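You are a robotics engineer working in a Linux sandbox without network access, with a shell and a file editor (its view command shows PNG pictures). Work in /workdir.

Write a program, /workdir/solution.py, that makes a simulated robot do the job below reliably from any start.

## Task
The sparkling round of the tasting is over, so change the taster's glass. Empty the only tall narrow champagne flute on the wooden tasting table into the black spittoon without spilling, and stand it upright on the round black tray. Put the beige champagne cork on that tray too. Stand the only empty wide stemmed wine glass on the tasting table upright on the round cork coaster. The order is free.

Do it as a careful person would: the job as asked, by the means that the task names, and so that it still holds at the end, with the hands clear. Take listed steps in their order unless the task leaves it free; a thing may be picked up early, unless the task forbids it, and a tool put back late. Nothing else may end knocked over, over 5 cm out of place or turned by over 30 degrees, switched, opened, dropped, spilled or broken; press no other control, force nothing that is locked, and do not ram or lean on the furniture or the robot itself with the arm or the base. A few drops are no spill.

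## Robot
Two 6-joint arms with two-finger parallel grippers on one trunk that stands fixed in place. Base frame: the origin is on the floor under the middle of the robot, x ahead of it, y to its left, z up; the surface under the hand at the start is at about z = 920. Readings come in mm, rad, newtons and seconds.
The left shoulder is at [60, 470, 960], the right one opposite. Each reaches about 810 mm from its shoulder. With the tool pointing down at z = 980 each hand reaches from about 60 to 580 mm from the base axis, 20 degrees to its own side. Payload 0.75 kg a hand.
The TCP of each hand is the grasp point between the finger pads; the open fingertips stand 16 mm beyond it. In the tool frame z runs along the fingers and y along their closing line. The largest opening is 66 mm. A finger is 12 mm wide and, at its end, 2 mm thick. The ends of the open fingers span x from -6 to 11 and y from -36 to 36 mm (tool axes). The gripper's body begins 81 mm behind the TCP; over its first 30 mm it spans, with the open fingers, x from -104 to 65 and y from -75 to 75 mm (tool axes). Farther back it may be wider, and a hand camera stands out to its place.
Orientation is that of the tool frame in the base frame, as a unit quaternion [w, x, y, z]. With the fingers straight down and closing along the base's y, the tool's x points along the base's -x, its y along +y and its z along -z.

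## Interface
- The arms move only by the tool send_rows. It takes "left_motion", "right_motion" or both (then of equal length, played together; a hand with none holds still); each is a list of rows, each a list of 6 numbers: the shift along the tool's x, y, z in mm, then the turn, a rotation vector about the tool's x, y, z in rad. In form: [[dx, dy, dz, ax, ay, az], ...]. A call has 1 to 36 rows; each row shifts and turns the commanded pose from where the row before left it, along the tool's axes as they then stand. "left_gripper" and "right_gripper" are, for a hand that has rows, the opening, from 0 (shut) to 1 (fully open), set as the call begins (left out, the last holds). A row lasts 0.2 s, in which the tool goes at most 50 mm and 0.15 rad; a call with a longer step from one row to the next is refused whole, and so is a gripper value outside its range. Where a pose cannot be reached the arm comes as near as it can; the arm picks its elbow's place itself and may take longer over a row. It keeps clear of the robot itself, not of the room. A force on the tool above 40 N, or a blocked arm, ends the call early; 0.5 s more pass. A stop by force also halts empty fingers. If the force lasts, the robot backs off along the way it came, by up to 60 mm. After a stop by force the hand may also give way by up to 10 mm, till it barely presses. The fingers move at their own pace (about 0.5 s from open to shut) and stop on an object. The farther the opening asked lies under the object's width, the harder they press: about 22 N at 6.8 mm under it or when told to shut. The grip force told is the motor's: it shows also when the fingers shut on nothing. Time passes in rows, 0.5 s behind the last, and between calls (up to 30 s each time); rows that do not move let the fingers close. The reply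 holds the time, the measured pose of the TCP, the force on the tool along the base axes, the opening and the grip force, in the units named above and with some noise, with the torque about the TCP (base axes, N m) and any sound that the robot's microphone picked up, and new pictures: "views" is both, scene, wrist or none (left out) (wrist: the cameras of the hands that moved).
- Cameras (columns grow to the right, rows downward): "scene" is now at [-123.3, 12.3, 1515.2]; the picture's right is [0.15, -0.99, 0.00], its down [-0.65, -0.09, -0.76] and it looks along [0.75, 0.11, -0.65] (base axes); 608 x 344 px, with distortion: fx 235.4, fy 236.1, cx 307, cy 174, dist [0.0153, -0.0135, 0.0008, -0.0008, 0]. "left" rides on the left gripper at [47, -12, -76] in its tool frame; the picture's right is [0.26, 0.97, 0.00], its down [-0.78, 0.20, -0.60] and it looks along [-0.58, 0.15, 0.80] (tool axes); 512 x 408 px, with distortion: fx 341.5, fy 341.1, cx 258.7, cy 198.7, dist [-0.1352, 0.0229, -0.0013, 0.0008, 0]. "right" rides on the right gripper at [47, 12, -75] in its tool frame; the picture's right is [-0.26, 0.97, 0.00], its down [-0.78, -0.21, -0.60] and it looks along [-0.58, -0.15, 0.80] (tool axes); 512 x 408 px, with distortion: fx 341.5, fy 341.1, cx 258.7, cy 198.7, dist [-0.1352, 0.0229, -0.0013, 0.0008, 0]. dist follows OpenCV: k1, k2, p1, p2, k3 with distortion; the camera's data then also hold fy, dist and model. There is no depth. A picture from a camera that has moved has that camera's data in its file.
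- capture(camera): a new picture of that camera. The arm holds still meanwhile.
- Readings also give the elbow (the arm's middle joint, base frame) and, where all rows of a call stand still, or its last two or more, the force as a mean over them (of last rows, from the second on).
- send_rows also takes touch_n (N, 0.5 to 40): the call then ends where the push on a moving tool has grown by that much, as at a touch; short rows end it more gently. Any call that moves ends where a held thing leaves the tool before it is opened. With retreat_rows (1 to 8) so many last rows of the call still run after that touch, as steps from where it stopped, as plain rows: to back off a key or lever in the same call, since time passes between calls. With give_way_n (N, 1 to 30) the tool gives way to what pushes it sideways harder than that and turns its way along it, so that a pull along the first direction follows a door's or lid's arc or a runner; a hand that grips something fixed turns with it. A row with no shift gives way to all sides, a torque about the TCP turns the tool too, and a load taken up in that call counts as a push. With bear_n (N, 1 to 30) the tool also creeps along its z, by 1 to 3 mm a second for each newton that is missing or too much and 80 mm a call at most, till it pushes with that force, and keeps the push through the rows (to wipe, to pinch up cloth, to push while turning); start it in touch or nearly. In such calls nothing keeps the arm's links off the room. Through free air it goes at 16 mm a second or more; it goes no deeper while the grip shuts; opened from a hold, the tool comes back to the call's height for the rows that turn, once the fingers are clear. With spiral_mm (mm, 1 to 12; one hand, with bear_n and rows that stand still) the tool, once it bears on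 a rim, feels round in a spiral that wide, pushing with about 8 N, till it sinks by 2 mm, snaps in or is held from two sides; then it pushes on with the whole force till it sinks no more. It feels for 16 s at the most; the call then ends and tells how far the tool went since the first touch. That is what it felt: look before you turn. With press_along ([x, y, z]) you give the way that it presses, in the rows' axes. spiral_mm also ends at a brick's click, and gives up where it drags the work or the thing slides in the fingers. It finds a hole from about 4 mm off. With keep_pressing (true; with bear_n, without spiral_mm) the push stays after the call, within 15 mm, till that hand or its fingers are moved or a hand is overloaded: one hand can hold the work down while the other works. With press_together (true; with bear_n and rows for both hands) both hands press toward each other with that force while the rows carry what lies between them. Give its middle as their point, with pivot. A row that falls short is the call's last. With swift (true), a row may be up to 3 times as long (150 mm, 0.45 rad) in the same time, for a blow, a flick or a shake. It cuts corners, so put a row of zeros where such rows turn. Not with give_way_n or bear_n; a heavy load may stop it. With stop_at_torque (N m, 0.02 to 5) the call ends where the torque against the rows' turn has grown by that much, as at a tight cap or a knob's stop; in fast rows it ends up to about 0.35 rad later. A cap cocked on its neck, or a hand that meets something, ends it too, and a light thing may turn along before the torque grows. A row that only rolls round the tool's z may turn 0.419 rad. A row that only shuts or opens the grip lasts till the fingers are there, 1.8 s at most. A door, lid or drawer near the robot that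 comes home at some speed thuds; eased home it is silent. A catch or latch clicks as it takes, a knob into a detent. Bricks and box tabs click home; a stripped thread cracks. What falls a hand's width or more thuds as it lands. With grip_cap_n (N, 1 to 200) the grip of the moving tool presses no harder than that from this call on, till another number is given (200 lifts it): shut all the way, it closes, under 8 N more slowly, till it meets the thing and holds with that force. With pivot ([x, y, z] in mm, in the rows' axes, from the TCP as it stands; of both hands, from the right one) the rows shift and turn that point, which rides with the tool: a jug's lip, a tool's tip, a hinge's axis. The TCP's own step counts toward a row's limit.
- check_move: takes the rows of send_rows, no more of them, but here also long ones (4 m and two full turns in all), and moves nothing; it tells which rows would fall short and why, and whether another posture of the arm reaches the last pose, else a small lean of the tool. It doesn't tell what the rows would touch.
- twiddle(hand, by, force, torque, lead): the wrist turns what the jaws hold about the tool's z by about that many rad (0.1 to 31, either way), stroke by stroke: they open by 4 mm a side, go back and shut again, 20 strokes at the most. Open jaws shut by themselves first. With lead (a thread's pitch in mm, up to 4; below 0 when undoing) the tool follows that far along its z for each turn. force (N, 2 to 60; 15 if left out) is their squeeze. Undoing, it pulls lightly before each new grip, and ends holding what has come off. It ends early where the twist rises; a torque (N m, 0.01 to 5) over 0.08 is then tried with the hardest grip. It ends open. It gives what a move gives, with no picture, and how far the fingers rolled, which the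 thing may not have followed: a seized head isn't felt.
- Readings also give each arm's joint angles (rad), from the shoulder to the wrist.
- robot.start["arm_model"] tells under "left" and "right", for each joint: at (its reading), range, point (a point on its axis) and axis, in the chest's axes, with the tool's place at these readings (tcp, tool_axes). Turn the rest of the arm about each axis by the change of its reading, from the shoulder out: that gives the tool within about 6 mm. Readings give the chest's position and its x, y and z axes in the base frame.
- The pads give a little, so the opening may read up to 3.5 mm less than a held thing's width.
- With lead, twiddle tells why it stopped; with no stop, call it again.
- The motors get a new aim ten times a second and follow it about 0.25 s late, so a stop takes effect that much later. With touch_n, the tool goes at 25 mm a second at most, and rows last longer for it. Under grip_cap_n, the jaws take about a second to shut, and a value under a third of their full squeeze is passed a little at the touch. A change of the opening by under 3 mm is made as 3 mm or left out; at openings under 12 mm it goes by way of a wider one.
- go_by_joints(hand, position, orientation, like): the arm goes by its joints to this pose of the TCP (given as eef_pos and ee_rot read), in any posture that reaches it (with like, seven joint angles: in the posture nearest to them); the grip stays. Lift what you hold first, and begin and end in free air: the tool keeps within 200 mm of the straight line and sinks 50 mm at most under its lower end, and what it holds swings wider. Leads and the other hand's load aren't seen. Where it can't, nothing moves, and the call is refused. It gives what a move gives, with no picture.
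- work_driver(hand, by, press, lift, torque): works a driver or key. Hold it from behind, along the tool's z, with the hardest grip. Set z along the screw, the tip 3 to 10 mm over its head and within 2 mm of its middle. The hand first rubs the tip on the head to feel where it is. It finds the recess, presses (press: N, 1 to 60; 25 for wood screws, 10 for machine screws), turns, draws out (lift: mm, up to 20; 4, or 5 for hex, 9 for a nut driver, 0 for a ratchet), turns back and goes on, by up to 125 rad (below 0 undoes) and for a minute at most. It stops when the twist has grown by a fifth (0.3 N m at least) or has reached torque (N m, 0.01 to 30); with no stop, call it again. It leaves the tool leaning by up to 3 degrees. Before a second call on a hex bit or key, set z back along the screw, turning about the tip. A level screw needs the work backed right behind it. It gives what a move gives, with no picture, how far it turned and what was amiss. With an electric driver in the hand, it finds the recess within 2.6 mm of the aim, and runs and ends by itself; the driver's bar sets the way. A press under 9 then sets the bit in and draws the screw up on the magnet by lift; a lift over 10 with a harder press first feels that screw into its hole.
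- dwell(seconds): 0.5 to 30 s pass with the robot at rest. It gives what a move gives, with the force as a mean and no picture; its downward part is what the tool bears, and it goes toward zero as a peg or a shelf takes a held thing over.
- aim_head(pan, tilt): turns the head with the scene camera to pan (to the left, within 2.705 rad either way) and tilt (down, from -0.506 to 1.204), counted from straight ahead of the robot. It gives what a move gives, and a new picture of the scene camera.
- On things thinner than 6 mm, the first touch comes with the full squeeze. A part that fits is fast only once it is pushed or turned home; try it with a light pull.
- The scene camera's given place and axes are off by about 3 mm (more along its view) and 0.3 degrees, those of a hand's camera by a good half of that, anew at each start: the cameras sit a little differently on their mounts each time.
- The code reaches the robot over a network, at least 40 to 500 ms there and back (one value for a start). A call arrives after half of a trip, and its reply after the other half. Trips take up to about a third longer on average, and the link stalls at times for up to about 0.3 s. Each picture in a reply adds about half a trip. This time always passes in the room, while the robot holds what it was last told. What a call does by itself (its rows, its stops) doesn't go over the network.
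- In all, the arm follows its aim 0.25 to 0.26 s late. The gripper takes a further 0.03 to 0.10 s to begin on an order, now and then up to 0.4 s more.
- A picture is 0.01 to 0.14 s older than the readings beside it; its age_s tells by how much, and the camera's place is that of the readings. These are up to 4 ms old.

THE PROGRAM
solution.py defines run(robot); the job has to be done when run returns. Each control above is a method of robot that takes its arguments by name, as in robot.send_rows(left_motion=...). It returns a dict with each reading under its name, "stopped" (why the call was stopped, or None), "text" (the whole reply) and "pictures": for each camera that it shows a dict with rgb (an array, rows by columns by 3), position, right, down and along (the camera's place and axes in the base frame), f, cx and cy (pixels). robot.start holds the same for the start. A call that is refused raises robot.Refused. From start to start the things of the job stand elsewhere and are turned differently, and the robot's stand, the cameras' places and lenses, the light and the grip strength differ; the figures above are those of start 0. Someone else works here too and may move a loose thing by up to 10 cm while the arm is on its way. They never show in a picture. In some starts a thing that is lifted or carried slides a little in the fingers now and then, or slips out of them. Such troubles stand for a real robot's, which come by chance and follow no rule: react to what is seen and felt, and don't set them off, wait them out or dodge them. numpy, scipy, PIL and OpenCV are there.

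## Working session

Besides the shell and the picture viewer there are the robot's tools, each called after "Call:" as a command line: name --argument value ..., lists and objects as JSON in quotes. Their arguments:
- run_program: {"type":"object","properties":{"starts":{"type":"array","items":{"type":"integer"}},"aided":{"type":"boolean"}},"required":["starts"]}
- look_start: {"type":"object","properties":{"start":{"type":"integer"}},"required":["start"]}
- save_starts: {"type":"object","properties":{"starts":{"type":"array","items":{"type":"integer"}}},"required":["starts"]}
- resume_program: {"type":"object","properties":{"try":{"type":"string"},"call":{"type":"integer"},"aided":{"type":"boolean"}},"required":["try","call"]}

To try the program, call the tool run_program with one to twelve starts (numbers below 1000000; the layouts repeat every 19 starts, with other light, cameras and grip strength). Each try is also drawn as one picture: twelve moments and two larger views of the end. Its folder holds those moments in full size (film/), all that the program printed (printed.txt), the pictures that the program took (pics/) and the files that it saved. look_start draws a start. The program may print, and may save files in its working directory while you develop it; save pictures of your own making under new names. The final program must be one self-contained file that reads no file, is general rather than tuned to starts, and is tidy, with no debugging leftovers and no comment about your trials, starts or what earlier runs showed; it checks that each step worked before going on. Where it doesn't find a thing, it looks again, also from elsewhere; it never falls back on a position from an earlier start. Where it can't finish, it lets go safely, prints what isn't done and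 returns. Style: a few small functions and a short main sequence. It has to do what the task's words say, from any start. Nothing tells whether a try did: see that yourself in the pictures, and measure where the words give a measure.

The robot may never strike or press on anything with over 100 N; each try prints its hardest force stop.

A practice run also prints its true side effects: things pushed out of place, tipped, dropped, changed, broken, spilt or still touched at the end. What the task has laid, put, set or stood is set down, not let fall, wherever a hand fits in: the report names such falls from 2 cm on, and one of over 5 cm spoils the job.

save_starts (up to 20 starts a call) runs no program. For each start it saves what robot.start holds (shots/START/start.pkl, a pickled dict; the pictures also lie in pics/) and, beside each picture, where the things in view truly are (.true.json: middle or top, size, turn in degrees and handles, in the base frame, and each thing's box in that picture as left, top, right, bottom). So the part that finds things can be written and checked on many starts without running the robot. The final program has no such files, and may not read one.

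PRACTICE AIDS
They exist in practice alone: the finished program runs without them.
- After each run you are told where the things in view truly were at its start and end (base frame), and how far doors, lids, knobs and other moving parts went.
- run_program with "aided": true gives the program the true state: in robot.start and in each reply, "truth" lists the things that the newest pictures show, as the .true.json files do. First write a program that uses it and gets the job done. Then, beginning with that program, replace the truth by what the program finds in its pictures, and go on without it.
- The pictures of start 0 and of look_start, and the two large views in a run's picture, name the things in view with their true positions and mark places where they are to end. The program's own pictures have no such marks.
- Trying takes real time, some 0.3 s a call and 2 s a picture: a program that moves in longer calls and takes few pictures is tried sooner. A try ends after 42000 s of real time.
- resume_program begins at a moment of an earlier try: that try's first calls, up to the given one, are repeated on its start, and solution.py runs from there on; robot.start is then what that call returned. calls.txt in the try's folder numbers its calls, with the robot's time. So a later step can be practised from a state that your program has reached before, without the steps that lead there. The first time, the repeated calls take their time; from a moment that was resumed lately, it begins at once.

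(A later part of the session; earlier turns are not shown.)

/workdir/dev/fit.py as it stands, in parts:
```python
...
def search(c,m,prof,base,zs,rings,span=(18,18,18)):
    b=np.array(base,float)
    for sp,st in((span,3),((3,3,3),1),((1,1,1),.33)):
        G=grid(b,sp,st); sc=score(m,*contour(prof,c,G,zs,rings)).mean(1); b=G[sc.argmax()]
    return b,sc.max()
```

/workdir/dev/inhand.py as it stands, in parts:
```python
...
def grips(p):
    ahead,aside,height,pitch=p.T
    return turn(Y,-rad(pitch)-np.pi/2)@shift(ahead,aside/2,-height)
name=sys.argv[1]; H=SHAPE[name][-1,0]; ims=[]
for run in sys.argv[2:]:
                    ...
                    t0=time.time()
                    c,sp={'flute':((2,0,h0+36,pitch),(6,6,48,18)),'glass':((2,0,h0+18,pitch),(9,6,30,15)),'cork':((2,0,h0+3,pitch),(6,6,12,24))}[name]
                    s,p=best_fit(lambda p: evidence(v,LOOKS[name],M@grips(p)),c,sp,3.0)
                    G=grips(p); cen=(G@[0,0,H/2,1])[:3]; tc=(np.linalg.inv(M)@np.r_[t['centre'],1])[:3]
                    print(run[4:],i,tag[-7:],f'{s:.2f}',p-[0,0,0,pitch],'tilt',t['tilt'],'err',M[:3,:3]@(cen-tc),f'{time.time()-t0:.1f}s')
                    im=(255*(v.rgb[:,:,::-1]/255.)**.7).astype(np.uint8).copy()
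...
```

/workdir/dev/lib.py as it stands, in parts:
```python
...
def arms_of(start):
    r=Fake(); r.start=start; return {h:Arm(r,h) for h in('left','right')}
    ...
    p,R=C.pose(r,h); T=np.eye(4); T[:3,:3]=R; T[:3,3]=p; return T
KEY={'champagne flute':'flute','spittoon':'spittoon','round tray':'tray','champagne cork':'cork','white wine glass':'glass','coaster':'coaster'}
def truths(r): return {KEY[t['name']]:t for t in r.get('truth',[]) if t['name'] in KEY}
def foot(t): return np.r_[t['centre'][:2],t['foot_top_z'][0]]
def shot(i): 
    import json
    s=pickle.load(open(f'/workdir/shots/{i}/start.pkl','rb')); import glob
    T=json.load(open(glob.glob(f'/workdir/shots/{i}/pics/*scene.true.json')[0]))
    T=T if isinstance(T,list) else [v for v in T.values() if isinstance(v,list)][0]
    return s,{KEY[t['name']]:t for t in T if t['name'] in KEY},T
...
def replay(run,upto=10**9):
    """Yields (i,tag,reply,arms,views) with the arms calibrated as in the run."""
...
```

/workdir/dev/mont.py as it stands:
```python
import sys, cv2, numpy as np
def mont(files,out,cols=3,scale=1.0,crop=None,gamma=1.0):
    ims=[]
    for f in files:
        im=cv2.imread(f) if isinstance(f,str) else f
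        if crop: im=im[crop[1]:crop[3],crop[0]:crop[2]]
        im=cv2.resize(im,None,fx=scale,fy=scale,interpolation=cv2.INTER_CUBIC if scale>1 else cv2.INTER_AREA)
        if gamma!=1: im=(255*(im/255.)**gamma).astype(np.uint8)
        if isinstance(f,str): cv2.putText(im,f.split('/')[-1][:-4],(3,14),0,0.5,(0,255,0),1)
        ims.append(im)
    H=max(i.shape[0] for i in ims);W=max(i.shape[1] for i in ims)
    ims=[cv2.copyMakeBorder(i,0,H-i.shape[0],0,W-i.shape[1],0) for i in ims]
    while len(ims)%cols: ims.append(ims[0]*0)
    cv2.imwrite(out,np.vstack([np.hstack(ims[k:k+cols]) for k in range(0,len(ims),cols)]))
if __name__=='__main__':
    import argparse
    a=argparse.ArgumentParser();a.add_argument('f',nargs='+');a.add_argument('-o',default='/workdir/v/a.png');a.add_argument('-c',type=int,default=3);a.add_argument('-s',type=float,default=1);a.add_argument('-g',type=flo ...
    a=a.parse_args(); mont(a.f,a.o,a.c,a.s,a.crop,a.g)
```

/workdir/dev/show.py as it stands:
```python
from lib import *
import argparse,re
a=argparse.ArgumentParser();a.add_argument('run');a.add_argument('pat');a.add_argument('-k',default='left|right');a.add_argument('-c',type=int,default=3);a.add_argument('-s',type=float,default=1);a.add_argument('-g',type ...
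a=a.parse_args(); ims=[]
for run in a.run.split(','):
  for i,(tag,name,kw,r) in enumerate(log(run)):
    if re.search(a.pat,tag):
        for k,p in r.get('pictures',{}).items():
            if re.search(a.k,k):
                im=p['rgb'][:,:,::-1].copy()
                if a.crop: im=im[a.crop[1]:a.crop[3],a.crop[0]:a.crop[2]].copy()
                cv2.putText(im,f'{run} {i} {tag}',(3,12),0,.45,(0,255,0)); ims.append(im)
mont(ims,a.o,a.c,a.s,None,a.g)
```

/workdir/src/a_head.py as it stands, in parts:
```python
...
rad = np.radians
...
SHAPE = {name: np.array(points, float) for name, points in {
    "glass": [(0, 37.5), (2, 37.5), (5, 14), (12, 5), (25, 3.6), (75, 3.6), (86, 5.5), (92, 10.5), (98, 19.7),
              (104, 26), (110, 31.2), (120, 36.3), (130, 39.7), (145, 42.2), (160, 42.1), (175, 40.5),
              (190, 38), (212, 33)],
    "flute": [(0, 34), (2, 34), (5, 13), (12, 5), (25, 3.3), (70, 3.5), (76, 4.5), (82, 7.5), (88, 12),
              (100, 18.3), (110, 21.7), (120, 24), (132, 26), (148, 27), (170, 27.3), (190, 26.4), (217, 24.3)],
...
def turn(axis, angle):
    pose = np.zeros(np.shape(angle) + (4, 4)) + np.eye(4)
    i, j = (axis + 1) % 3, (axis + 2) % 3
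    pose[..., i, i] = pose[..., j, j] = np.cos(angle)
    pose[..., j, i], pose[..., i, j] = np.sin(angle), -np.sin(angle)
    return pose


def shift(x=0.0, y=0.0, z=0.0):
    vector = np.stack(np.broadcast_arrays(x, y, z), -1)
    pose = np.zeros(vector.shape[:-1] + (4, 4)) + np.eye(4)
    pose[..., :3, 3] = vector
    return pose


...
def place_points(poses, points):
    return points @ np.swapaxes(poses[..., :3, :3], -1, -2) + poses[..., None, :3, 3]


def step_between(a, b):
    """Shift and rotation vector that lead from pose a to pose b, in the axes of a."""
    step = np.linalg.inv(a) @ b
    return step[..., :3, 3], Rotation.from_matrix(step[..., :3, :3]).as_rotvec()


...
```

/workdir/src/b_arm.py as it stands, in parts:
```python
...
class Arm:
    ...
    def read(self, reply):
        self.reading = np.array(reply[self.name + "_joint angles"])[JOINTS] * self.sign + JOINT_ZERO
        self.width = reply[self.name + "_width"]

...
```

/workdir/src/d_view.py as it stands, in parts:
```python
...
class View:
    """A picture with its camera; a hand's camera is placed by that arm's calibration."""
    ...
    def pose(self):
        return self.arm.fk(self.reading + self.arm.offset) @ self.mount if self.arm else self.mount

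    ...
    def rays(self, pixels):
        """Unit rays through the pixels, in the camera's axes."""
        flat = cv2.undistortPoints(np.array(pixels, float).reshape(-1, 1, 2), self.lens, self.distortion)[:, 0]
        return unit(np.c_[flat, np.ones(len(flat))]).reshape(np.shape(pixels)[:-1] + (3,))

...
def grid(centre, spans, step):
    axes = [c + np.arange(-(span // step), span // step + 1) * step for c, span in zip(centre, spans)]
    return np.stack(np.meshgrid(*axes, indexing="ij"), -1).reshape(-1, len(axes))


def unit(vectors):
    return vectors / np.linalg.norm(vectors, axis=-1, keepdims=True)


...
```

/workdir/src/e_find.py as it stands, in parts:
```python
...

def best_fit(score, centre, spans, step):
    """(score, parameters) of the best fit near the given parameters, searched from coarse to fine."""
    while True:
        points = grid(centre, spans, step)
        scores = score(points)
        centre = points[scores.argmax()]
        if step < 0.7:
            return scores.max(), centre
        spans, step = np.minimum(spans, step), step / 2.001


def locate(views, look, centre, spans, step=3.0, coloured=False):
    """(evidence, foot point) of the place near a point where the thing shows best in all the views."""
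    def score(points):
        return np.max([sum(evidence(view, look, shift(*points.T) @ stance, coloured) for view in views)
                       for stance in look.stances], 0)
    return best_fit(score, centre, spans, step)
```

View /workdir/v/a.png

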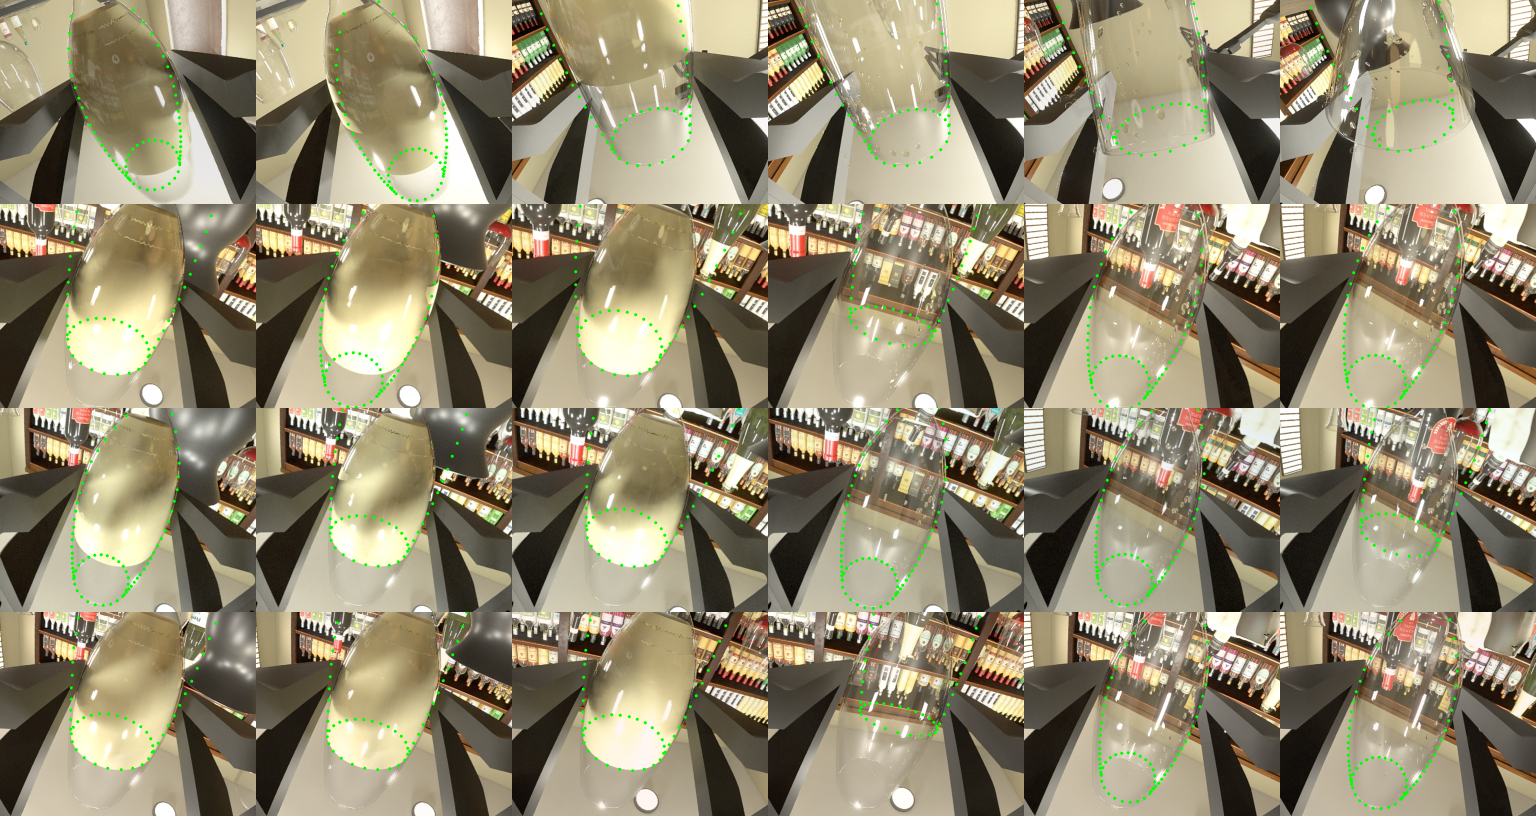

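```bash
cd /workdir; python3 - <<'E'
import re
s=open('src/e_find.py').read()
a=s.index('def best_fit'); b=s.index('def locate')
s=s[:a]+'''def best_fit(score, centre, spans, step):
    """(score, parameters) of the best fit near the given parameters, searched from coarse to fine."""
    points, free = grid(centre, spans, step), np.sign(spans)
    while True:
        scores = score(points)
        leaders = points[np.argsort(-scores)[:40]]
        if step < 0.5:
            return scores.max(), leaders[0]
        step /= 2
        points = np.unique(np.vstack([grid(leader, free * step, step) for leader in leaders]), axis=0)


'''+s[b:]
open('src/e_find.py','w').write(s)
s=open('dev/inhand.py').read()
s=s.replace("ahead,aside,height,pitch=p.T","ahead,aside,height,pitch,roll=p.T").replace("@shift(ahead,aside/2,-height)","@turn(X,rad(roll/2))@shift(ahead,aside/2,-height)")
s=s.replace("c,sp={'flute':((2,0,h0+36,pitch),(6,6,48,18)),'glass':((2,0,h0+18,pitch),(9,6,30,15)),'cork':((2,0,h0+3,pitch),(6,6,12,24))}[name]","c,sp={'flute':((0,0,h0+36,pitch,0),(6,6,48,15,3)),'glass':((2,0,h0+18,pitch,0),(9,6,30,15,3)),'cork':((2,0,h0+3,pitch,0),(6,6,12,24,3))}[name]").replace("p-[0,0,0,pitch]","p-[0,0,0,pitch,0]")
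open('dev/inhand.py','w').write(s)
E
python3 dev/inhand.py flute 015_start108 015_start107 015_start102 015_start1
```

```text
start108 40 te shut 0.16 [ -2.6   0.8 125.4  -3.8  -5.6] tilt 6 err [15.8 -8.4  0.9] 1.0s
start108 42  lifted 0.15 [ -2.2   0.4 125.   -4.9  -5.6] tilt 4 err [16.  -8.6  2. ] 1.0s
start108 46 re pour 0.13 [ -1.5  -3.8 185.4   4.9   1.9] tilt 6 err [19.5 -6.1 -1.9] 1.0s
start108 55 poured 0.11 [ -3.   -0.8 187.2   2.6   1.9] tilt 5 err [14.9 -9.1 -0.8] 1.0s
start108 59 e above 0.06 [ -4.1  -2.6 197.   15.   -4.1] tilt 44 err [ 17.2 -35.7 -19.9] 1.0s
start108 79 te down 0.06 [  1.1  -1.9 194.4   7.1  -4.1] tilt 73 err [ 14.8 -62.4 -45.1] 1.0s
start107 81 te shut 0.15 [ -3.8  -5.2 126.5  -2.6   3. ] tilt 2 err [-7.   1.2  0.2] 1.0s
start107 83  lifted 0.14 [ -2.6  -4.9 126.9  -2.6   3. ] tilt 2 err [-5.3  1.6  1.9] 1.0s
start107 87 re pour 0.15 [ -4.9  -8.2 186.9   5.6  -4.1] tilt 2 err [  1.4  -4.3 -59.1] 1.0s
start107 99 poured 0.12 [ -3.8  -4.1 131.   -2.2   3.8] tilt 1 err [-5.8  2.8 -1.3] 1.0s
start107 102 e above 0.12 [ -4.5  -4.1 128.   -4.1   2.6] tilt 3 err [-5.9  5.9  2.5] 1.0s
start107 109 te down 0.12 [ -4.1  -3.4 126.9  -3.    3.4] tilt 1 err [-5.   6.1  3. ] 1.0s
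start102 36 te shut 0.16 [  3.8  -0.4 126.5  -1.5  -1.1] tilt 0 err [ 1.4 -2.4  0.3] 1.1s
start102 38  lifted 0.15 [  4.9  -1.1 123.9  -2.2  -0.4] tilt 1 err [ 2.3 -3.2  2.5] 1.0s
start102 42 re pour 0.16 [ -2.6  -4.5 191.8  -1.1  -5.2] tilt 1 err [ -8.3  -8.  -64.8] 1.0s
start102 51 poured 0.12 [  5.2   2.6 125.4   1.1   1.5] tilt 2 err [ 3.5 -3.7 -1.3] 1.1s
start102 54 e above 0.12 [  5.6  -1.5 123.5   0.4  -1.9] tilt 1 err [ 1.9 -6.2 -0.1] 1.0s
start102 70 te down 0.12 [  4.9  -3.  123.9   0.   -1.5] tilt 1 err [ 2.2 -3.9 -0.2] 1.0s
start1 36 te shut 0.13 [  1.1  -5.6 190.2  12.4   4.1] tilt 2 err [ 15.6  -2.8 -60.9] 1.1s
start1 38  lifted 0.13 [  4.5  -4.9 186.1  10.9   4.5] tilt 3 err [ 18.   -1.3 -56.2] 1.1s
start1 42 re pour 0.16 [  1.1  -5.6 189.1   9.4   5.2] tilt 2 err [ 13.1   5.4 -60.9] 1.0s
start1 51 poured 0.12 [  1.9  -3.8 128.   -2.6   4.1] tilt 2 err [-0.2  1.4 -0.3] 1.1s
start1 54 e above 0.14 [  0.   -5.2 127.6  -4.5   3.4] tilt 3 err [-2.8  5.1 -0.8] 1.0s
start1 74 te down 0.14 [  0.4  -4.5 126.9  -4.1   1.9] tilt 2 err [-2.3  3.7 -1.9] 1.1s
```

View /workdir/v/a.png

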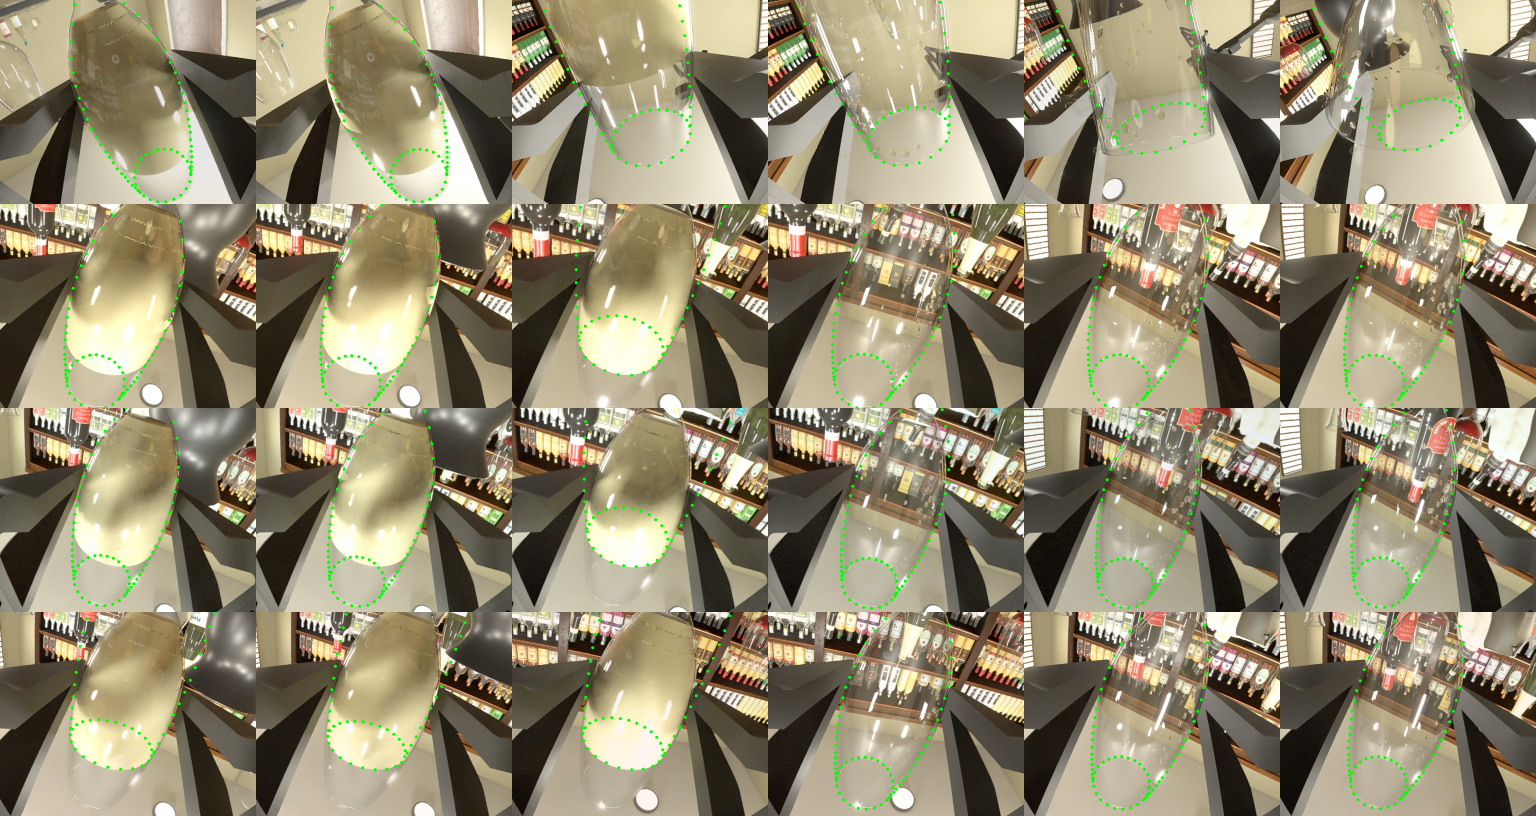

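```bash
cd /workdir; sed -i "s/^name=sys.argv\[1\]; /name=sys.argv[1]; LOOKS['flute']=LOOKS['flute']._replace(sides=np.r_[70:215:2.5],rings=(217,)); /" dev/inhand.py; python3 dev/inhand.py flute 015_start108 015_start107 015_start102 015_start1; cat dev/near.py; python3 dev/near.py flute 015_start108
```

```text
start108 40 te shut 0.25 [ -3.4   0.4 124.6  -4.9  -5.6] tilt 6 err [16.5 -9.1  1.8] 1.4s
start108 42  lifted 0.25 [ -1.5   0.  126.5  -4.1  -5.6] tilt 4 err [15.7 -7.8  0.4] 1.5s
start108 46 re pour 0.16 [ -1.9  -2.6 184.6   3.4   4.9] tilt 6 err [16.7 -8.2 -1.2] 1.4s
start108 55 poured 0.16 [ -2.6  -1.5 186.1   3.    1.5] tilt 5 err [15.6 -8.3  0.3] 1.5s
start108 59 e above 0.10 [  2.6  -0.8 191.8   5.6  -4.9] tilt 44 err [ 16.2 -43.8 -16. ] 1.5s
start108 79 te down 0.08 [  4.9  -4.9 190.2   4.1  -2.2] tilt 73 err [ 14.8 -63.4 -41.2] 1.6s
start107 81 te shut 0.23 [ -4.1  -6.  128.   -2.6   2.6] tilt 2 err [-7.5  0.9 -1.3] 1.4s
start107 83  lifted 0.23 [ -3.8  -5.6 126.9  -3.4   2.2] tilt 2 err [-6.7  1.3  2. ] 1.4s
start107 87 re pour 0.25 [ -3.   -3.8 127.2  -2.6   3. ] tilt 2 err [-4.7  2.   0.5] 1.5s
start107 99 poured 0.19 [ -5.6  -4.9 128.4  -4.5   3. ] tilt 1 err [-8.3  2.5  1.7] 1.5s
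start107 102 e above 0.21 [ -4.5  -4.9 129.5  -4.1   1.9] tilt 3 err [-6.2  5.5  1. ] 1.5s
start107 109 te down 0.21 [ -5.2  -4.5 125.   -4.1   2.2] tilt 1 err [-6.5  6.1  5.1] 1.4s
start102 36 te shut 0.27 [  3.4  -0.8 123.9  -1.9  -1.5] tilt 0 err [ 1.  -2.5  2.9] 1.6s
start102 38  lifted 0.26 [  4.1  -2.2 123.5  -2.2  -1.5] tilt 1 err [ 1.3 -3.6  2.9] 1.5s
start102 42 re pour 0.24 [  4.5  -2.2 124.6  -0.8  -1.5] tilt 1 err [ 1.3 -5.2  2. ] 1.4s
start102 51 poured 0.19 [  1.5  -1.1 122.8  -1.9  -1.1] tilt 2 err [-1.4 -4.7  1.1] 1.5s
start102 54 e above 0.21 [  1.5  -1.9 122.   -2.2  -2.6] tilt 1 err [-2.4 -4.2  1.3] 1.5s
start102 70 te down 0.21 [  1.5  -3.  120.5  -2.2  -2.6] tilt 1 err [-1.3 -2.2  3.2] 1.4s
start1 36 te shut 0.23 [  3.4  -2.2 125.4  -1.1   5.6] tilt 2 err [1.1 2.9 1.8] 1.5s
start1 38  lifted 0.22 [  1.5  -3.4 125.8  -3.    4.9] tilt 3 err [0.1 3.8 1.9] 1.6s
start1 42 re pour 0.24 [  0.8  -3.8 125.4  -3.8   5.2] tilt 2 err [-1.4  2.9  1.6] 1.5s
start1 51 poured 0.19 [ -0.4  -2.6 126.5  -4.9   4.9] tilt 2 err [-3.1  1.8  1.3] 1.7s
start1 54 e above 0.21 [ -0.4  -4.9 124.6  -4.9   3.8] tilt 3 err [-2.9  5.4  2.3] 1.4s
start1 74 te down 0.23 [ -0.8  -5.2 126.9  -4.9   1.1] tilt 2 err [-3.7  3.8 -1.8] 1.5s
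from lib import *
import glob
runs=[os.path.basename(f) for p in sys.argv[2:] for f in sorted(glob.glob(f'/workdir/runs/{p}*'))]; name=sys.argv[1]; ims=[]
for run in runs:
    o=run[-6:]; vs=[]
    for i,tag,r,A,V in replay(run):
        h=[k for k in V if k!='scene']
        if h and tag in(name+' standoff',name+' near'):
            v=V[h[0]]; vs.append(v); t=foot(truths(r)[name]); R=v.arm.pose[:3,:3]; hd=np.arctan2(R[1,2],R[0,2]); R=turn(Z,hd)[:3,:3]
            sc,p=locate([v],LOOKS[name],t,(21,21,6),1.5)
            G=grid(t,(70,70,0),1.5); s=evidence(v,LOOKS[name],shift(*G.T)); f=s[np.linalg.norm(G-p,axis=1)>20].max()
            o+=f' | {sc:.2f}/{f:.2f} {((p-t)@R).round()}'; ims.append(draw(v,name,shift(*p),200,1))
        if h and tag==name+' shut':
            sc,p=locate(vs,LOOKS[name],t,(21,21,6),1.5); a=A[h[0]]
            o+=f' | both {sc:.2f} {((p-t)@R).round()} shut y {-(np.linalg.inv(a.pose)@np.r_[truths(r)[name]["centre"],1])[1]:.0f}'; break
    print(o,flush=True)
mont(ims[-10:],f'/workdir/v/{name}.png',5)
art108 | 0.25/0.11 [-13.  -9.   4.] | 0.26/0.08 [-13. -10.   0.] | both 0.48 [-12. -11.   2.] shut y -8
```

```bash
cd /workdir; cat > dev/calchk.py <<'E'
from lib import *
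import re,glob
np.set_printoptions(precision=1,suppress=True,linewidth=200)
for run in sys.argv[1:]:
  for i,tag,r,A,V in replay(run):
    for h in A:
        if h in V and i and re.search('look|standoff|near|released',tag):
            v=V[h]; o=''
            names=[tag.split()[0]] if 'look' not in tag else ['coaster','cork','tray']
            for n in names:
                t=truths(r).get(n)
                if t and t['tilt']<3:
                    sc,p=locate([v],LOOKS[n],foot(t),(24,24,0 if 'look' in tag else 6),1.5)
                    if sc>.15: o+=f' {n} {sc:.2f} {p-foot(t)}'
            print(i,h[0],tag,np.degrees(A[h].joints).round(),np.degrees(A[h].offset),o)
E
python3 dev/calchk.py 015_start108
```

```text
3 l look0 [  -1. -125.   95.   -0.   48.  166.] [-0.1 -0.  -0.  -0.5 -0.5  0.8]  coaster 0.30 [ 4.9 -3.   0. ]
5 l look1 [ -22. -124.   95.    1.   47.  165.] [-0.1 -0.  -0.  -0.4 -0.7  0.7]  coaster 0.62 [ 2.2 -5.2  0. ]
7 l look2 [ -47. -120.   92.    2.   45.  163.] [-0.1 -0.  -0.  -0.3 -0.4  0.8]  coaster 0.59 [ 1.1 -1.9  0. ] cork 0.27 [-0.4 -3.8  0. ] tray 0.55 [ 1.1 -1.5  0. ]
10 l look3 [ -59. -100.   68.   33.   95.  -43.] [-0.2  0.1  0.1  0.  -0.4  0.6] 
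14 r look0 [  -1. -125.   95.    2.   46. -164.] [-0.1 -0.  -0.   0.6 -2.3  2.8]  tray 0.71 [-1.1  7.9  0. ]
16 r look1 [  23. -125.   96.   -2.   47. -164.] [-0.1 -0.  -0.   0.6 -2.6  2.9]  coaster 0.19 [-6.8  6.8  0. ] cork 0.37 [-1.5  2.6  0. ] tray 0.63 [0.4 7.5 0. ]
18 r look2 [  47. -120.   92.   -2.   45. -163.] [-0.2 -0.1 -0.1  0.5 -3.   3. ]  coaster 0.30 [-4.1  9.4  0. ] cork 0.36 [2.6 3.8 0. ] tray 0.23 [4.5 7.9 0. ]
21 r look3 [  59. -100.   68.  -33.   95.   43.] [-0.1 -0.  -0.   0.6 -3.3  2.9] 
31 r flute standoff [  27.  -48.   73.   82.   98. -114.] [ 0.2  0.1  0.1 -1.8 -2.6  4.9]  flute 0.25 [14.6 -4.9  3.8]
34 r flute near [  31.  -49.   75.   86.   93. -117.] [ 0.1  0.2  0.2 -1.8 -2.9  4.9]  flute 0.26 [16.1 -4.9  0.4]
82 r flute released [  -3.  -63.   98.   88.   90. -125.] [ 0.8 -0.1 -0.1 -2.7 -2.3  5.4] 
91 l glass standoff [ -77.  -80.  118.   72.   77. -127.] [-0.1 -0.1 -0.1  0.1  0.3  0.7]  glass 0.15 [-1.9 -2.6 -2.2]
94 l glass near [ -70.  -77.  119.   77.   70. -128.] [-0.2 -0.2 -0.2  0.3  0.6  0.6] 
123 l glass released [ -89.  -74.  110.   75.   73. -123.] [-0.5 -0.2 -0.2  1.5  1.4  0.2] 
132 r cork standoff [ 81. -90. 108. -42.  68.  92.] [ 0.9 -0.1 -0.1 -2.7 -2.4  5.4]  cork 0.36 [10.9 -2.6  1.5]
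134 r cork near [ 76. -87. 111. -45.  60.  93.] [ 0.9 -0.1 -0.1 -2.7 -2.5  5.3]  cork 0.35 [16.5 -3.  -4.1]
```

```bash
cd /workdir; cat > dev/calres.py <<'E'
from lib import *
import re,glob
from scipy.optimize import least_squares
np.set_printoptions(precision=1,suppress=True,linewidth=200)
def resid(view,rays,lengths):
    w=np.zeros(3)
    for slack in np.geomspace(0.06,0.004,24):
        R=Rotation.from_rotvec(w).as_matrix()@view.pose[:3,:3]; r=rays@R.T
        planes=unit(np.cross(r[:,0],r[:,1])); gain=1/np.sqrt(1-unit(r.sum(1))**2).clip(.25)
        axis=np.abs(planes*gain).argmin(1); gain=np.choose(axis,gain.T)
        miss,slope=np.choose(axis,planes.T)*gain,np.cross(planes,np.eye(3)[axis])*gain[:,None]
        noise=np.hypot(slack,.35/lengths); weight=1/(noise+miss**2/(4*noise))**2
        N=slope.T@(slope*weight[:,None])+np.eye(3)/rad(3)**2
        w=w-np.linalg.solve(N,slope.T@(weight*miss)+w/rad(3)**2)
    return np.degrees(w),np.degrees(np.sqrt(np.diag(np.linalg.inv(N))))
run,h=sys.argv[1:3]; tags=[]
for i,tag,r,A,V in replay(run):
    if h in V and i: tags.append((i,tag))
a=A[h]; print(np.degrees(a.offset))
for t,e in zip(tags,a.edges):
    w,s=resid(*e); print(*t,np.degrees(e[0].reading).round(),w,s)
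E
python3 dev/calres.py 015_start108 right
```

```text
[ 1.2 -0.1 -0.1 -2.6 -2.6  5.3]
14 look0 [  -1. -125.   95.    1.   48. -167.] [0.3 0.  0.9] [0.1 0.5 0.3]
16 look1 [  23. -125.   96.   -3.   50. -166.] [ 0.1  0.2 -0.4] [0.2 0.2 0.2]
18 look2 [  47. -120.   92.   -3.   48. -166.] [ 0.  -0.  -0.5] [0.3 0.2 0.1]
21 look3 [  59. -100.   68.  -34.   98.   40.] [ 0.1  1.7 -1.4] [0.1 0.3 0.2]
31 flute standoff [  26.  -48.   73.   84.  101. -119.] [0.9 1.1 1.5] [0.2 0.2 0.2]
34 flute near [  31.  -49.   75.   88.   96. -122.] [ 0.4  0.6 -1.8] [0.3 0.3 0.2]
38 flute at [  36.  -49.   75.   91.   91. -122.] [1.5 1.7 1.8] [0.3 0.3 0.2]
40 flute shut [  36.  -49.   75.   91.   91. -122.] [ 0.2  0.3 -1.1] [0.2 0.3 0.2]
42 flute lifted [  36.  -51.   71.   90.   91. -114.] [-3.  -3.1 -1.2] [0.2 0.3 0.1]
46 before pour [  47.  -56.   71.  109.   42. -118.] [ 1.7 -2.2  2.2] [0.4 0.3 0.4]
55 poured [  47.  -55.   71.  109.   42. -118.] [ 0.4 -2.4 -1.1] [0.2 0.2 0.2]
59 flute above [   8.  -67.   93.   96.   82. -122.] [-0.3 -0.2  1.3] [0.1 0.2 0.2]
79 flute down [   9.  -59.   98.   98.   83. -134.] [-0.   0.  -0.9] [0.1 0.1 0.3]
82 flute released [  -3.  -63.   98.   91.   92. -131.] [-0.1 -0.2  0.6] [0.2 0.2 0.2]
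132 cork standoff [ 80. -90. 108. -40.  70.  87.] [0.2 2.5 1.1] [0.1 0.2 0.2]
134 cork near [ 76. -87. 111. -42.  63.  87.] [-0.2 -0.2  1.8] [0.1 0.2 0.1]
136 cork at [ 70. -81. 113. -46.  55.  90.] [-0.1  0.1  1.8] [0.1 0.1 0.1]
138 cork shut [ 70. -81. 113. -46.  55.  90.] [0.2 0.2 1.9] [0.2 0.1 0.1]
140 cork lifted [ 70. -85. 108. -41.  61.  82.] [-0.1  1.   1.1] [0.1 0.5 0.2]
143 cork above [ 43. -88. 109. -18.  35.  25.] [-0.1 -0.2  0.2] [0.1 0.8 0.3]
160 trouble [ 43. -82. 116. -28.  25.  37.] [ 0.  0. -0.] [3. 3. 3.]
```

```bash
cd /workdir; python3 dev/show.py 015_start108 'flute (standoff|near|at)|cork (standoff|near)|look3' -k right -c 3 -s 1 -g 0.8
```

```text
(no output)
```

View /workdir/v/a.png

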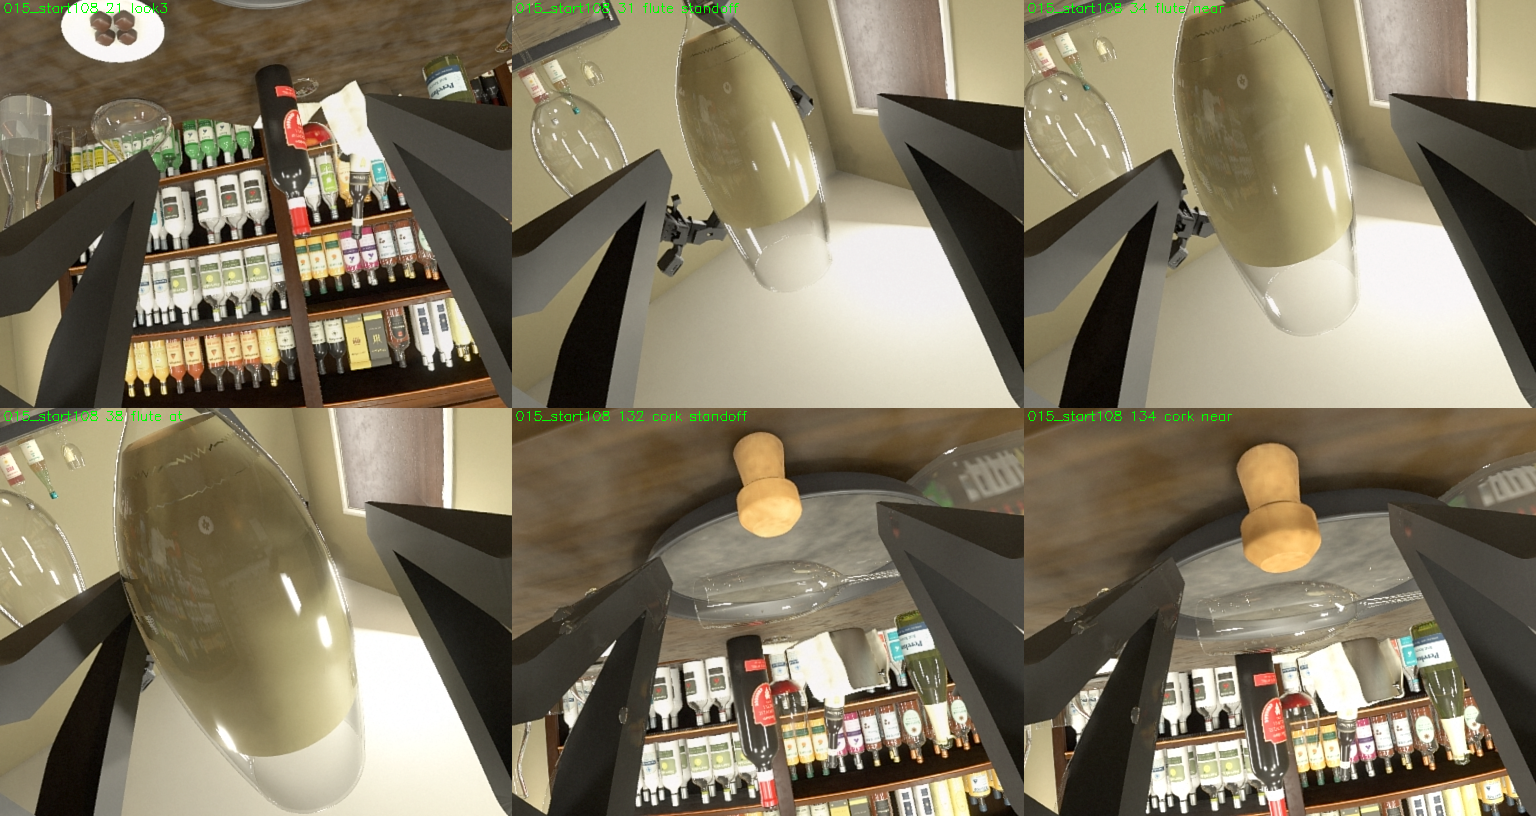

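```bash
cd /workdir; cat > dev/caltrue.py <<'E'
from lib import *
import re,glob
from scipy.optimize import least_squares
np.set_printoptions(precision=1,suppress=True,linewidth=200)
def obs(run):
  O={'left':[],'right':[]}
  for i,tag,r,A,V in replay(run):
    for h in A:
        if h in V and i and re.search('look[012]|standoff|near|released',tag):
            v=V[h]; look='look' in tag
            for n in ([tag.split()[0]] if not look else ['coaster','cork','tray','spittoon']):
                t=truths(r).get(n)
                if t and t['tilt']<3:
                    sc,p=locate([v],LOOKS[n],foot(t),(24,24,0 if look else 6),2)
                    if sc>(.25 if look else .14):
                        for z in ([SHAPE[n][-1,0]] if look else [0,SHAPE[n][-1,0]]):
                            c=(np.linalg.inv(v.pose)@np.r_[p+[0,0,z],1])[:3]
                            O[h].append((f'{tag} {n}',v,c,foot(t)+[0,0,z],look))
  return A,O
for run in sys.argv[1:]:
  A,O=obs(run)
  for h,a in A.items():
    est=a.offset.copy()
    def res(x,show=False):
        a.offset=x[:6]; out=[]
        for tag,v,c,P,look in O[h]:
            k=(np.linalg.inv(v.pose)@np.r_[P,1])[:3]-x[6:9]; k=Rotation.from_rotvec(x[9:]).apply(k)
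            e=k-c; e=e-unit(c)*(e@unit(c))*(1 if look else .7); out.append(e)
        if show: return np.linalg.norm(out,axis=1)
        return np.r_[np.ravel(out)/1.5,x[:6]/rad([1.5,1,1,4,4,4]),x[6:9]/1.5,x[9:]/rad(.17)]
    s=least_squares(res,np.r_[est,np.zeros(6)],loss='soft_l1',x_scale=np.r_[[.01]*6,1,1,1,[.003]*3])
    e0=res(np.r_[est,np.zeros(6)],True); e1=res(s.x,True)
    print(run[4:],h[0],'edges',np.degrees(est),'truth',np.degrees(s.x[:6]),s.x[6:9],len(e0),f'rms {np.sqrt((e0**2).mean()):.1f} -> {np.sqrt((e1**2).mean()):.1f} max {e1.max():.1f}',flush=True)
E
python3 dev/caltrue.py 015_start108 015_start107 015_start102 015_start1 011_start100 011_start101 011_start103 011_start104 011_start105 011_start106
```

```text
start108 l edges [-0.3 -0.2 -0.2  0.9  0.9  0.5] truth [ 0.  -0.3 -0.7 -0.4  0.6  1.2] [0.7 0.2 1.2] 9 rms 11.0 -> 1.5 max 2.5
start108 r edges [ 1.2 -0.1 -0.1 -2.6 -2.6  5.3] truth [ 1.7 -0.3  0.2 -2.6 -2.4  5.2] [-0.  -1.2 -1.8] 14 rms 5.4 -> 2.3 max 3.7
start107 l edges [-0.3 -0.1 -0.1  1.4  0.2 -6.6] truth [-0.8 -0.  -0.1  1.3 -0.1 -6.7] [ 0.8 -0.7  1.6] 18 rms 8.8 -> 6.7 max 21.4
start107 r edges [-0.7 -0.1 -0.1  2.1 -2.5  1.1] truth [ 0.3 -1.4  1.3  1.  -2.3  1.8] [ 1.1 -0.4 -0.7] 12 rms 9.1 -> 2.2 max 3.6
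start102 l edges [ 0.5 -0.  -0.  -1.9 -1.4  2.3] truth [ 0.3 -0.7  0.7 -2.  -1.6  2.4] [ 2.  -2.  -6.1] 18 rms 5.7 -> 1.9 max 5.5
start102 r edges [ 0.  -0.2 -0.2  0.  -2.2  1.2] truth [ 1.  -0.7  0.4 -1.2 -1.9  2.4] [-0.3 -0.1 -2.6] 13 rms 8.5 -> 1.3 max 2.4
start1 l edges [-0.3 -0.  -0.   1.6 -1.2 -0.8] truth [-0.9 -0.5  0.6  2.1 -1.4 -1.1] [ 0.6 -0.8 -0.2] 20 rms 6.5 -> 3.4 max 9.7
start1 r edges [ 0.1  0.   0.  -0.   0.1 -4.3] truth [ 0.  -0.1  0.2  0.   0.2 -4.1] [-0.   0.7  1. ] 13 rms 2.2 -> 1.3 max 2.0
start100 l edges [-0.6  0.   0.   1.6 -1.  -1.5] truth [-0.7 -0.  -0.1  1.4 -1.  -1.3] [ 1.2  0.2 -0.3] 16 rms 3.0 -> 1.4 max 3.6
start100 r edges [ 0.7 -0.2 -0.2 -2.6  1.5 -0.2] truth [ 0.4  0.9 -1.1 -1.9  1.3 -0.9] [-0.2  1.4  2.1] 13 rms 4.8 -> 2.2 max 5.9
start101 l edges [-0.4 -0.  -0.   0.2  2.5  5. ] truth [ 0.6  0.4 -0.9 -0.8  2.8  6.1] [-0.2 -0.2  1.1] 5 rms 8.7 -> 1.0 max 1.4
start101 r edges [ 0.2 -0.1 -0.1 -0.9 -1.5 -0.3] truth [ 0.6 -0.   0.1 -0.8 -1.3  0. ] [ 0.1 -0.8 -2. ] 16 rms 5.7 -> 1.8 max 3.2
start103 l edges [ 0.2 -0.1 -0.1 -1.3 -4.2  2.3] truth [-1.1 -3.8  4.5  0.2 -6.   1.4] [ 2.7  0.5 -4.3] 9 rms 12.9 -> 3.9 max 7.1
start103 r edges [ 0.2  0.3  0.3 -0.1 -0.7 -2.5] truth [ 0.2 -0.7  1.  -0.2 -0.7 -2.5] [ 1.3 -0.9 -0.4] 19 rms 3.9 -> 1.4 max 2.4
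start104 l edges [-0.3  0.2  0.2  1.1  0.5  3.2] truth [ 0.1  1.2 -1.2  0.3  1.1  3.9] [-0.3 -0.4  1.1] 5 rms 4.1 -> 0.7 max 0.9
start104 r edges [ 0.   0.1  0.1 -0.5  1.   1.1] truth [-0.2  0.4 -0.3 -0.1  0.7  1. ] [1.3 1.  1.2] 16 rms 3.8 -> 2.7 max 7.3
start105 l edges [-0.1 -0.1 -0.1  0.3 -0.5  0.1] truth [-0.2 -0.3  0.2  0.5 -0.3  0.2] [ 0.3 -0.2 -0. ] 27 rms 2.9 -> 1.7 max 4.1
start105 r edges [-0.1 -0.  -0.  -0.1 -1.5 -3. ] truth [ 0.1 -0.2 -1.  -0.4  0.1 -2.8] [-0.2 -0.2 -0.3] 6 rms 5.5 -> 2.2 max 3.6
start106 l edges [-0.3  0.1  0.1  1.1 -1.  -1.2] truth [-0.2  0.  -0.4  0.6 -0.3 -0.9] [-0.7  0.   1.1] 7 rms 3.6 -> 0.9 max 1.3
start106 r edges [-0.1 -0.2 -0.2 -0.3 -0.2 -0.1] truth [-0.1 -0.6  0.5  0.3 -0.6 -0.1] [ 1.1 -0.7  0.7] 18 rms 3.8 -> 1.4 max 2.8
```

```bash
cd /workdir; cat > dev/calpose.py <<'E'
from lib import *
np.set_printoptions(precision=2,suppress=True,linewidth=200)
s,t,T=shot(0); A=arms_of(s); a=A['left']; print(np.degrees(a.limits).round(), np.degrees(A['right'].limits).round())
M=View(s['pictures']['left'],a).mount
Q=rad(np.array(list(product(range(-60,41,20),[-120],[95,120],range(-90,91,15),range(-90,106,15),range(-165,166,15)))))
P=a.fk(Q); C=P@M
look=C[:,:3,2]; hit=C[:,:3,3]+look*((1400-C[:,0,3])/look[:,0].clip(.01))[:,None]
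low=place_points(P,HAND_POINTS)[...,2].min(1)
ok=(np.abs(hit[:,1]-150)<250)&(np.abs(hit[:,2]-1250)<150)&(low>1190)&(np.abs(Q[:,4])>.5)&(Q>a.limits[0]+.12).all(1)&(Q<a.limits[1]-.12).all(1)
Q=Q[ok]; print(len(Q))
def J(q):
    ax=step_between(a.fk(q),a.fk(q+1e-4*np.eye(6)))[1]/1e-4
    return np.vstack([ax,np.eye(3)])
Js=np.array([J(q) for q in Q]); I=np.einsum('nij,nkj->nik',Js,Js)/.25**2
prior=np.diag(np.array([.8,.5,.5,3,3,3,.17,.17,.17])**-2.)
def cost(N): 
    S=np.linalg.inv(N); return 9*S[...,0,0]+S[...,3,3]+S[...,4,4]+.3*S[...,5,5]
rng=np.random.default_rng(0)
for mask,n in((Q[:,4]>0,4),(Q[:,4]>0,5),(Q[:,4]>-9,4)):
  idx=np.flatnonzero(mask); sel=list(rng.choice(idx,n))
  for it in range(5*n):
    k=it%n; N=prior+sum(I[j] for m,j in enumerate(sel) if m!=k); sel[k]=idx[cost(N+I[idx]).argmin()]
  N=prior+I[sel].sum(0); print(np.sqrt(np.diag(np.linalg.inv(N)))); print(np.degrees(Q[sel]).round(), a.fk(Q[sel])[:,:3,3].round())
E
python3 dev/calpose.py
```

```text
[[-175. -183.   -9. -175. -105. -175.]
 [ 175.   -9.  167.  175.  126.  175.]] [[-175. -183.   -9. -175. -105. -175.]
 [ 175.   -9.  167.  175.  126.  175.]]
231
[0.14 0.36 0.36 0.16 0.13 0.22 0.11 0.1  0.17]
[[  40. -120.   95.  -90.   90.  -15.]
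 [  40. -120.   95.  -45.   45.  135.]
 [ -60. -120.   95.   75.   30. -165.]
 [ -60. -120.   95.   90.   90.   45.]] [[ 280.  393. 1352.]
 [ 346.  579. 1321.]
 [ 287.  270. 1401.]
 [ 293.  467. 1352.]]
[0.13 0.36 0.36 0.14 0.12 0.21 0.1  0.09 0.17]
[[  40. -120.   95.  -90.   30. -135.]
 [  40. -120.   95.  -90.   90.  -15.]
 [  40. -120.   95.  -45.   75.   90.]
 [ -60. -120.   95.   75.   30. -165.]
 [ -60. -120.   95.   75.   90.   15.]] [[ 336.  571. 1425.]
 [ 280.  393. 1352.]
 [ 319.  509. 1250.]
 [ 287.  270. 1401.]
 [ 298.  445. 1305.]]
[0.14 0.36 0.36 0.15 0.14 0.21 0.11 0.1  0.17]
[[ -60. -120.   95.  -75.  -60.  -75.]
 [  40. -120.   95.   75.  -90.  150.]
 [  40. -120.   95.  -45.   75.   90.]
 [ -60. -120.   95.   60.   90.  -15.]] [[ 300.  389. 1435.]
 [ 259.  384. 1399.]
 [ 319.  509. 1250.]
 [ 291.  417. 1261.]]
```

```bash
cd /workdir; sed -i "s/^name=sys.argv\[1\]; /name=sys.argv[1]; LOOKS['glass']=LOOKS['glass']._replace(sides=np.r_[4:125:2.5],rings=(0,2)); /" dev/inhand.py; python3 dev/inhand.py glass 015_start108 015_start107 015_start102 015_start1
```

```text
start108 99 ss shut 0.12 [ 8.4 -7.9 34.5 -4.1  5.2] tilt 0 err [14.  -5.6  6.3] 1.3s
start108 101  lifted 0.12 [ 6.9 -2.2 36.  -2.2 -4.1] tilt 0 err [8.2 3.  6. ] 1.3s
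start108 105 s above 0.13 [11.8 -0.8 36.  -3.4 -4.9] tilt 1 err [13.5  0.6  6.7] 1.3s
start108 120 ss down 0.13 [11.4 -1.5 28.5 -7.9  5.2] tilt 0 err [19.4 -8.8 12.6] 1.3s
start107 131 ss shut 0.10 [-5.5 -4.5 40.5 -0.8  1.1] tilt 0 err [-3.4  4.8  1.2] 1.3s
start107 133  lifted 0.11 [-4.8 -5.2 39.8 -1.5  2.6] tilt 1 err [-3.9  3.5  2. ] 1.3s
start107 136 s above 0.14 [  4.2   0.4  31.5 -12.4   3. ] tilt 1 err [ -0.6 -17.3   7.3] 1.2s
start107 151 ss down 0.13 [ 8.4 -1.9 37.5 -4.5 -1.1] tilt 0 err [  0.5 -12.8   3.1] 1.2s
start102 89 ss shut 0.12 [ 9.1  3.  38.2 -1.9 -1.9] tilt 0 err [10.9  2.7  3.9] 1.2s
start102 91  lifted 0.08 [ 13.2  -4.5  39.4 -15.4  -4.9] tilt 0 err [28.7  7.1 -3.8] 1.4s
start102 94 s above 0.13 [ 6.5 -3.8 37.5 -3.4 -1.5] tilt 0 err [12.1 -1.8  2.7] 1.3s
start102 110 ss down 0.13 [ 7.2 -4.9 33.  -4.9 -1.1] tilt 0 err [13.6 -2.   6.6] 1.3s
start1 95 ss shut 0.13 [-1.4 -4.1 39.8  1.1  1.5] tilt 1 err [-0.2  6.5  1.5] 1.2s
start1 97  lifted 0.12 [  8.4  -6.   33.  -11.2  -5.6] tilt 0 err [ 15.5 -13.5   5.4] 1.3s
start1 100 s above 0.12 [  1.6  -1.9  30.8 -12.4   4.5] tilt 0 err [  1.7 -11.5   8.7] 1.3s
start1 115 ss down 0.11 [ 3.1 -1.5 40.1 -1.1  0.8] tilt 0 err [5.  1.1 1.4] 1.3s
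```

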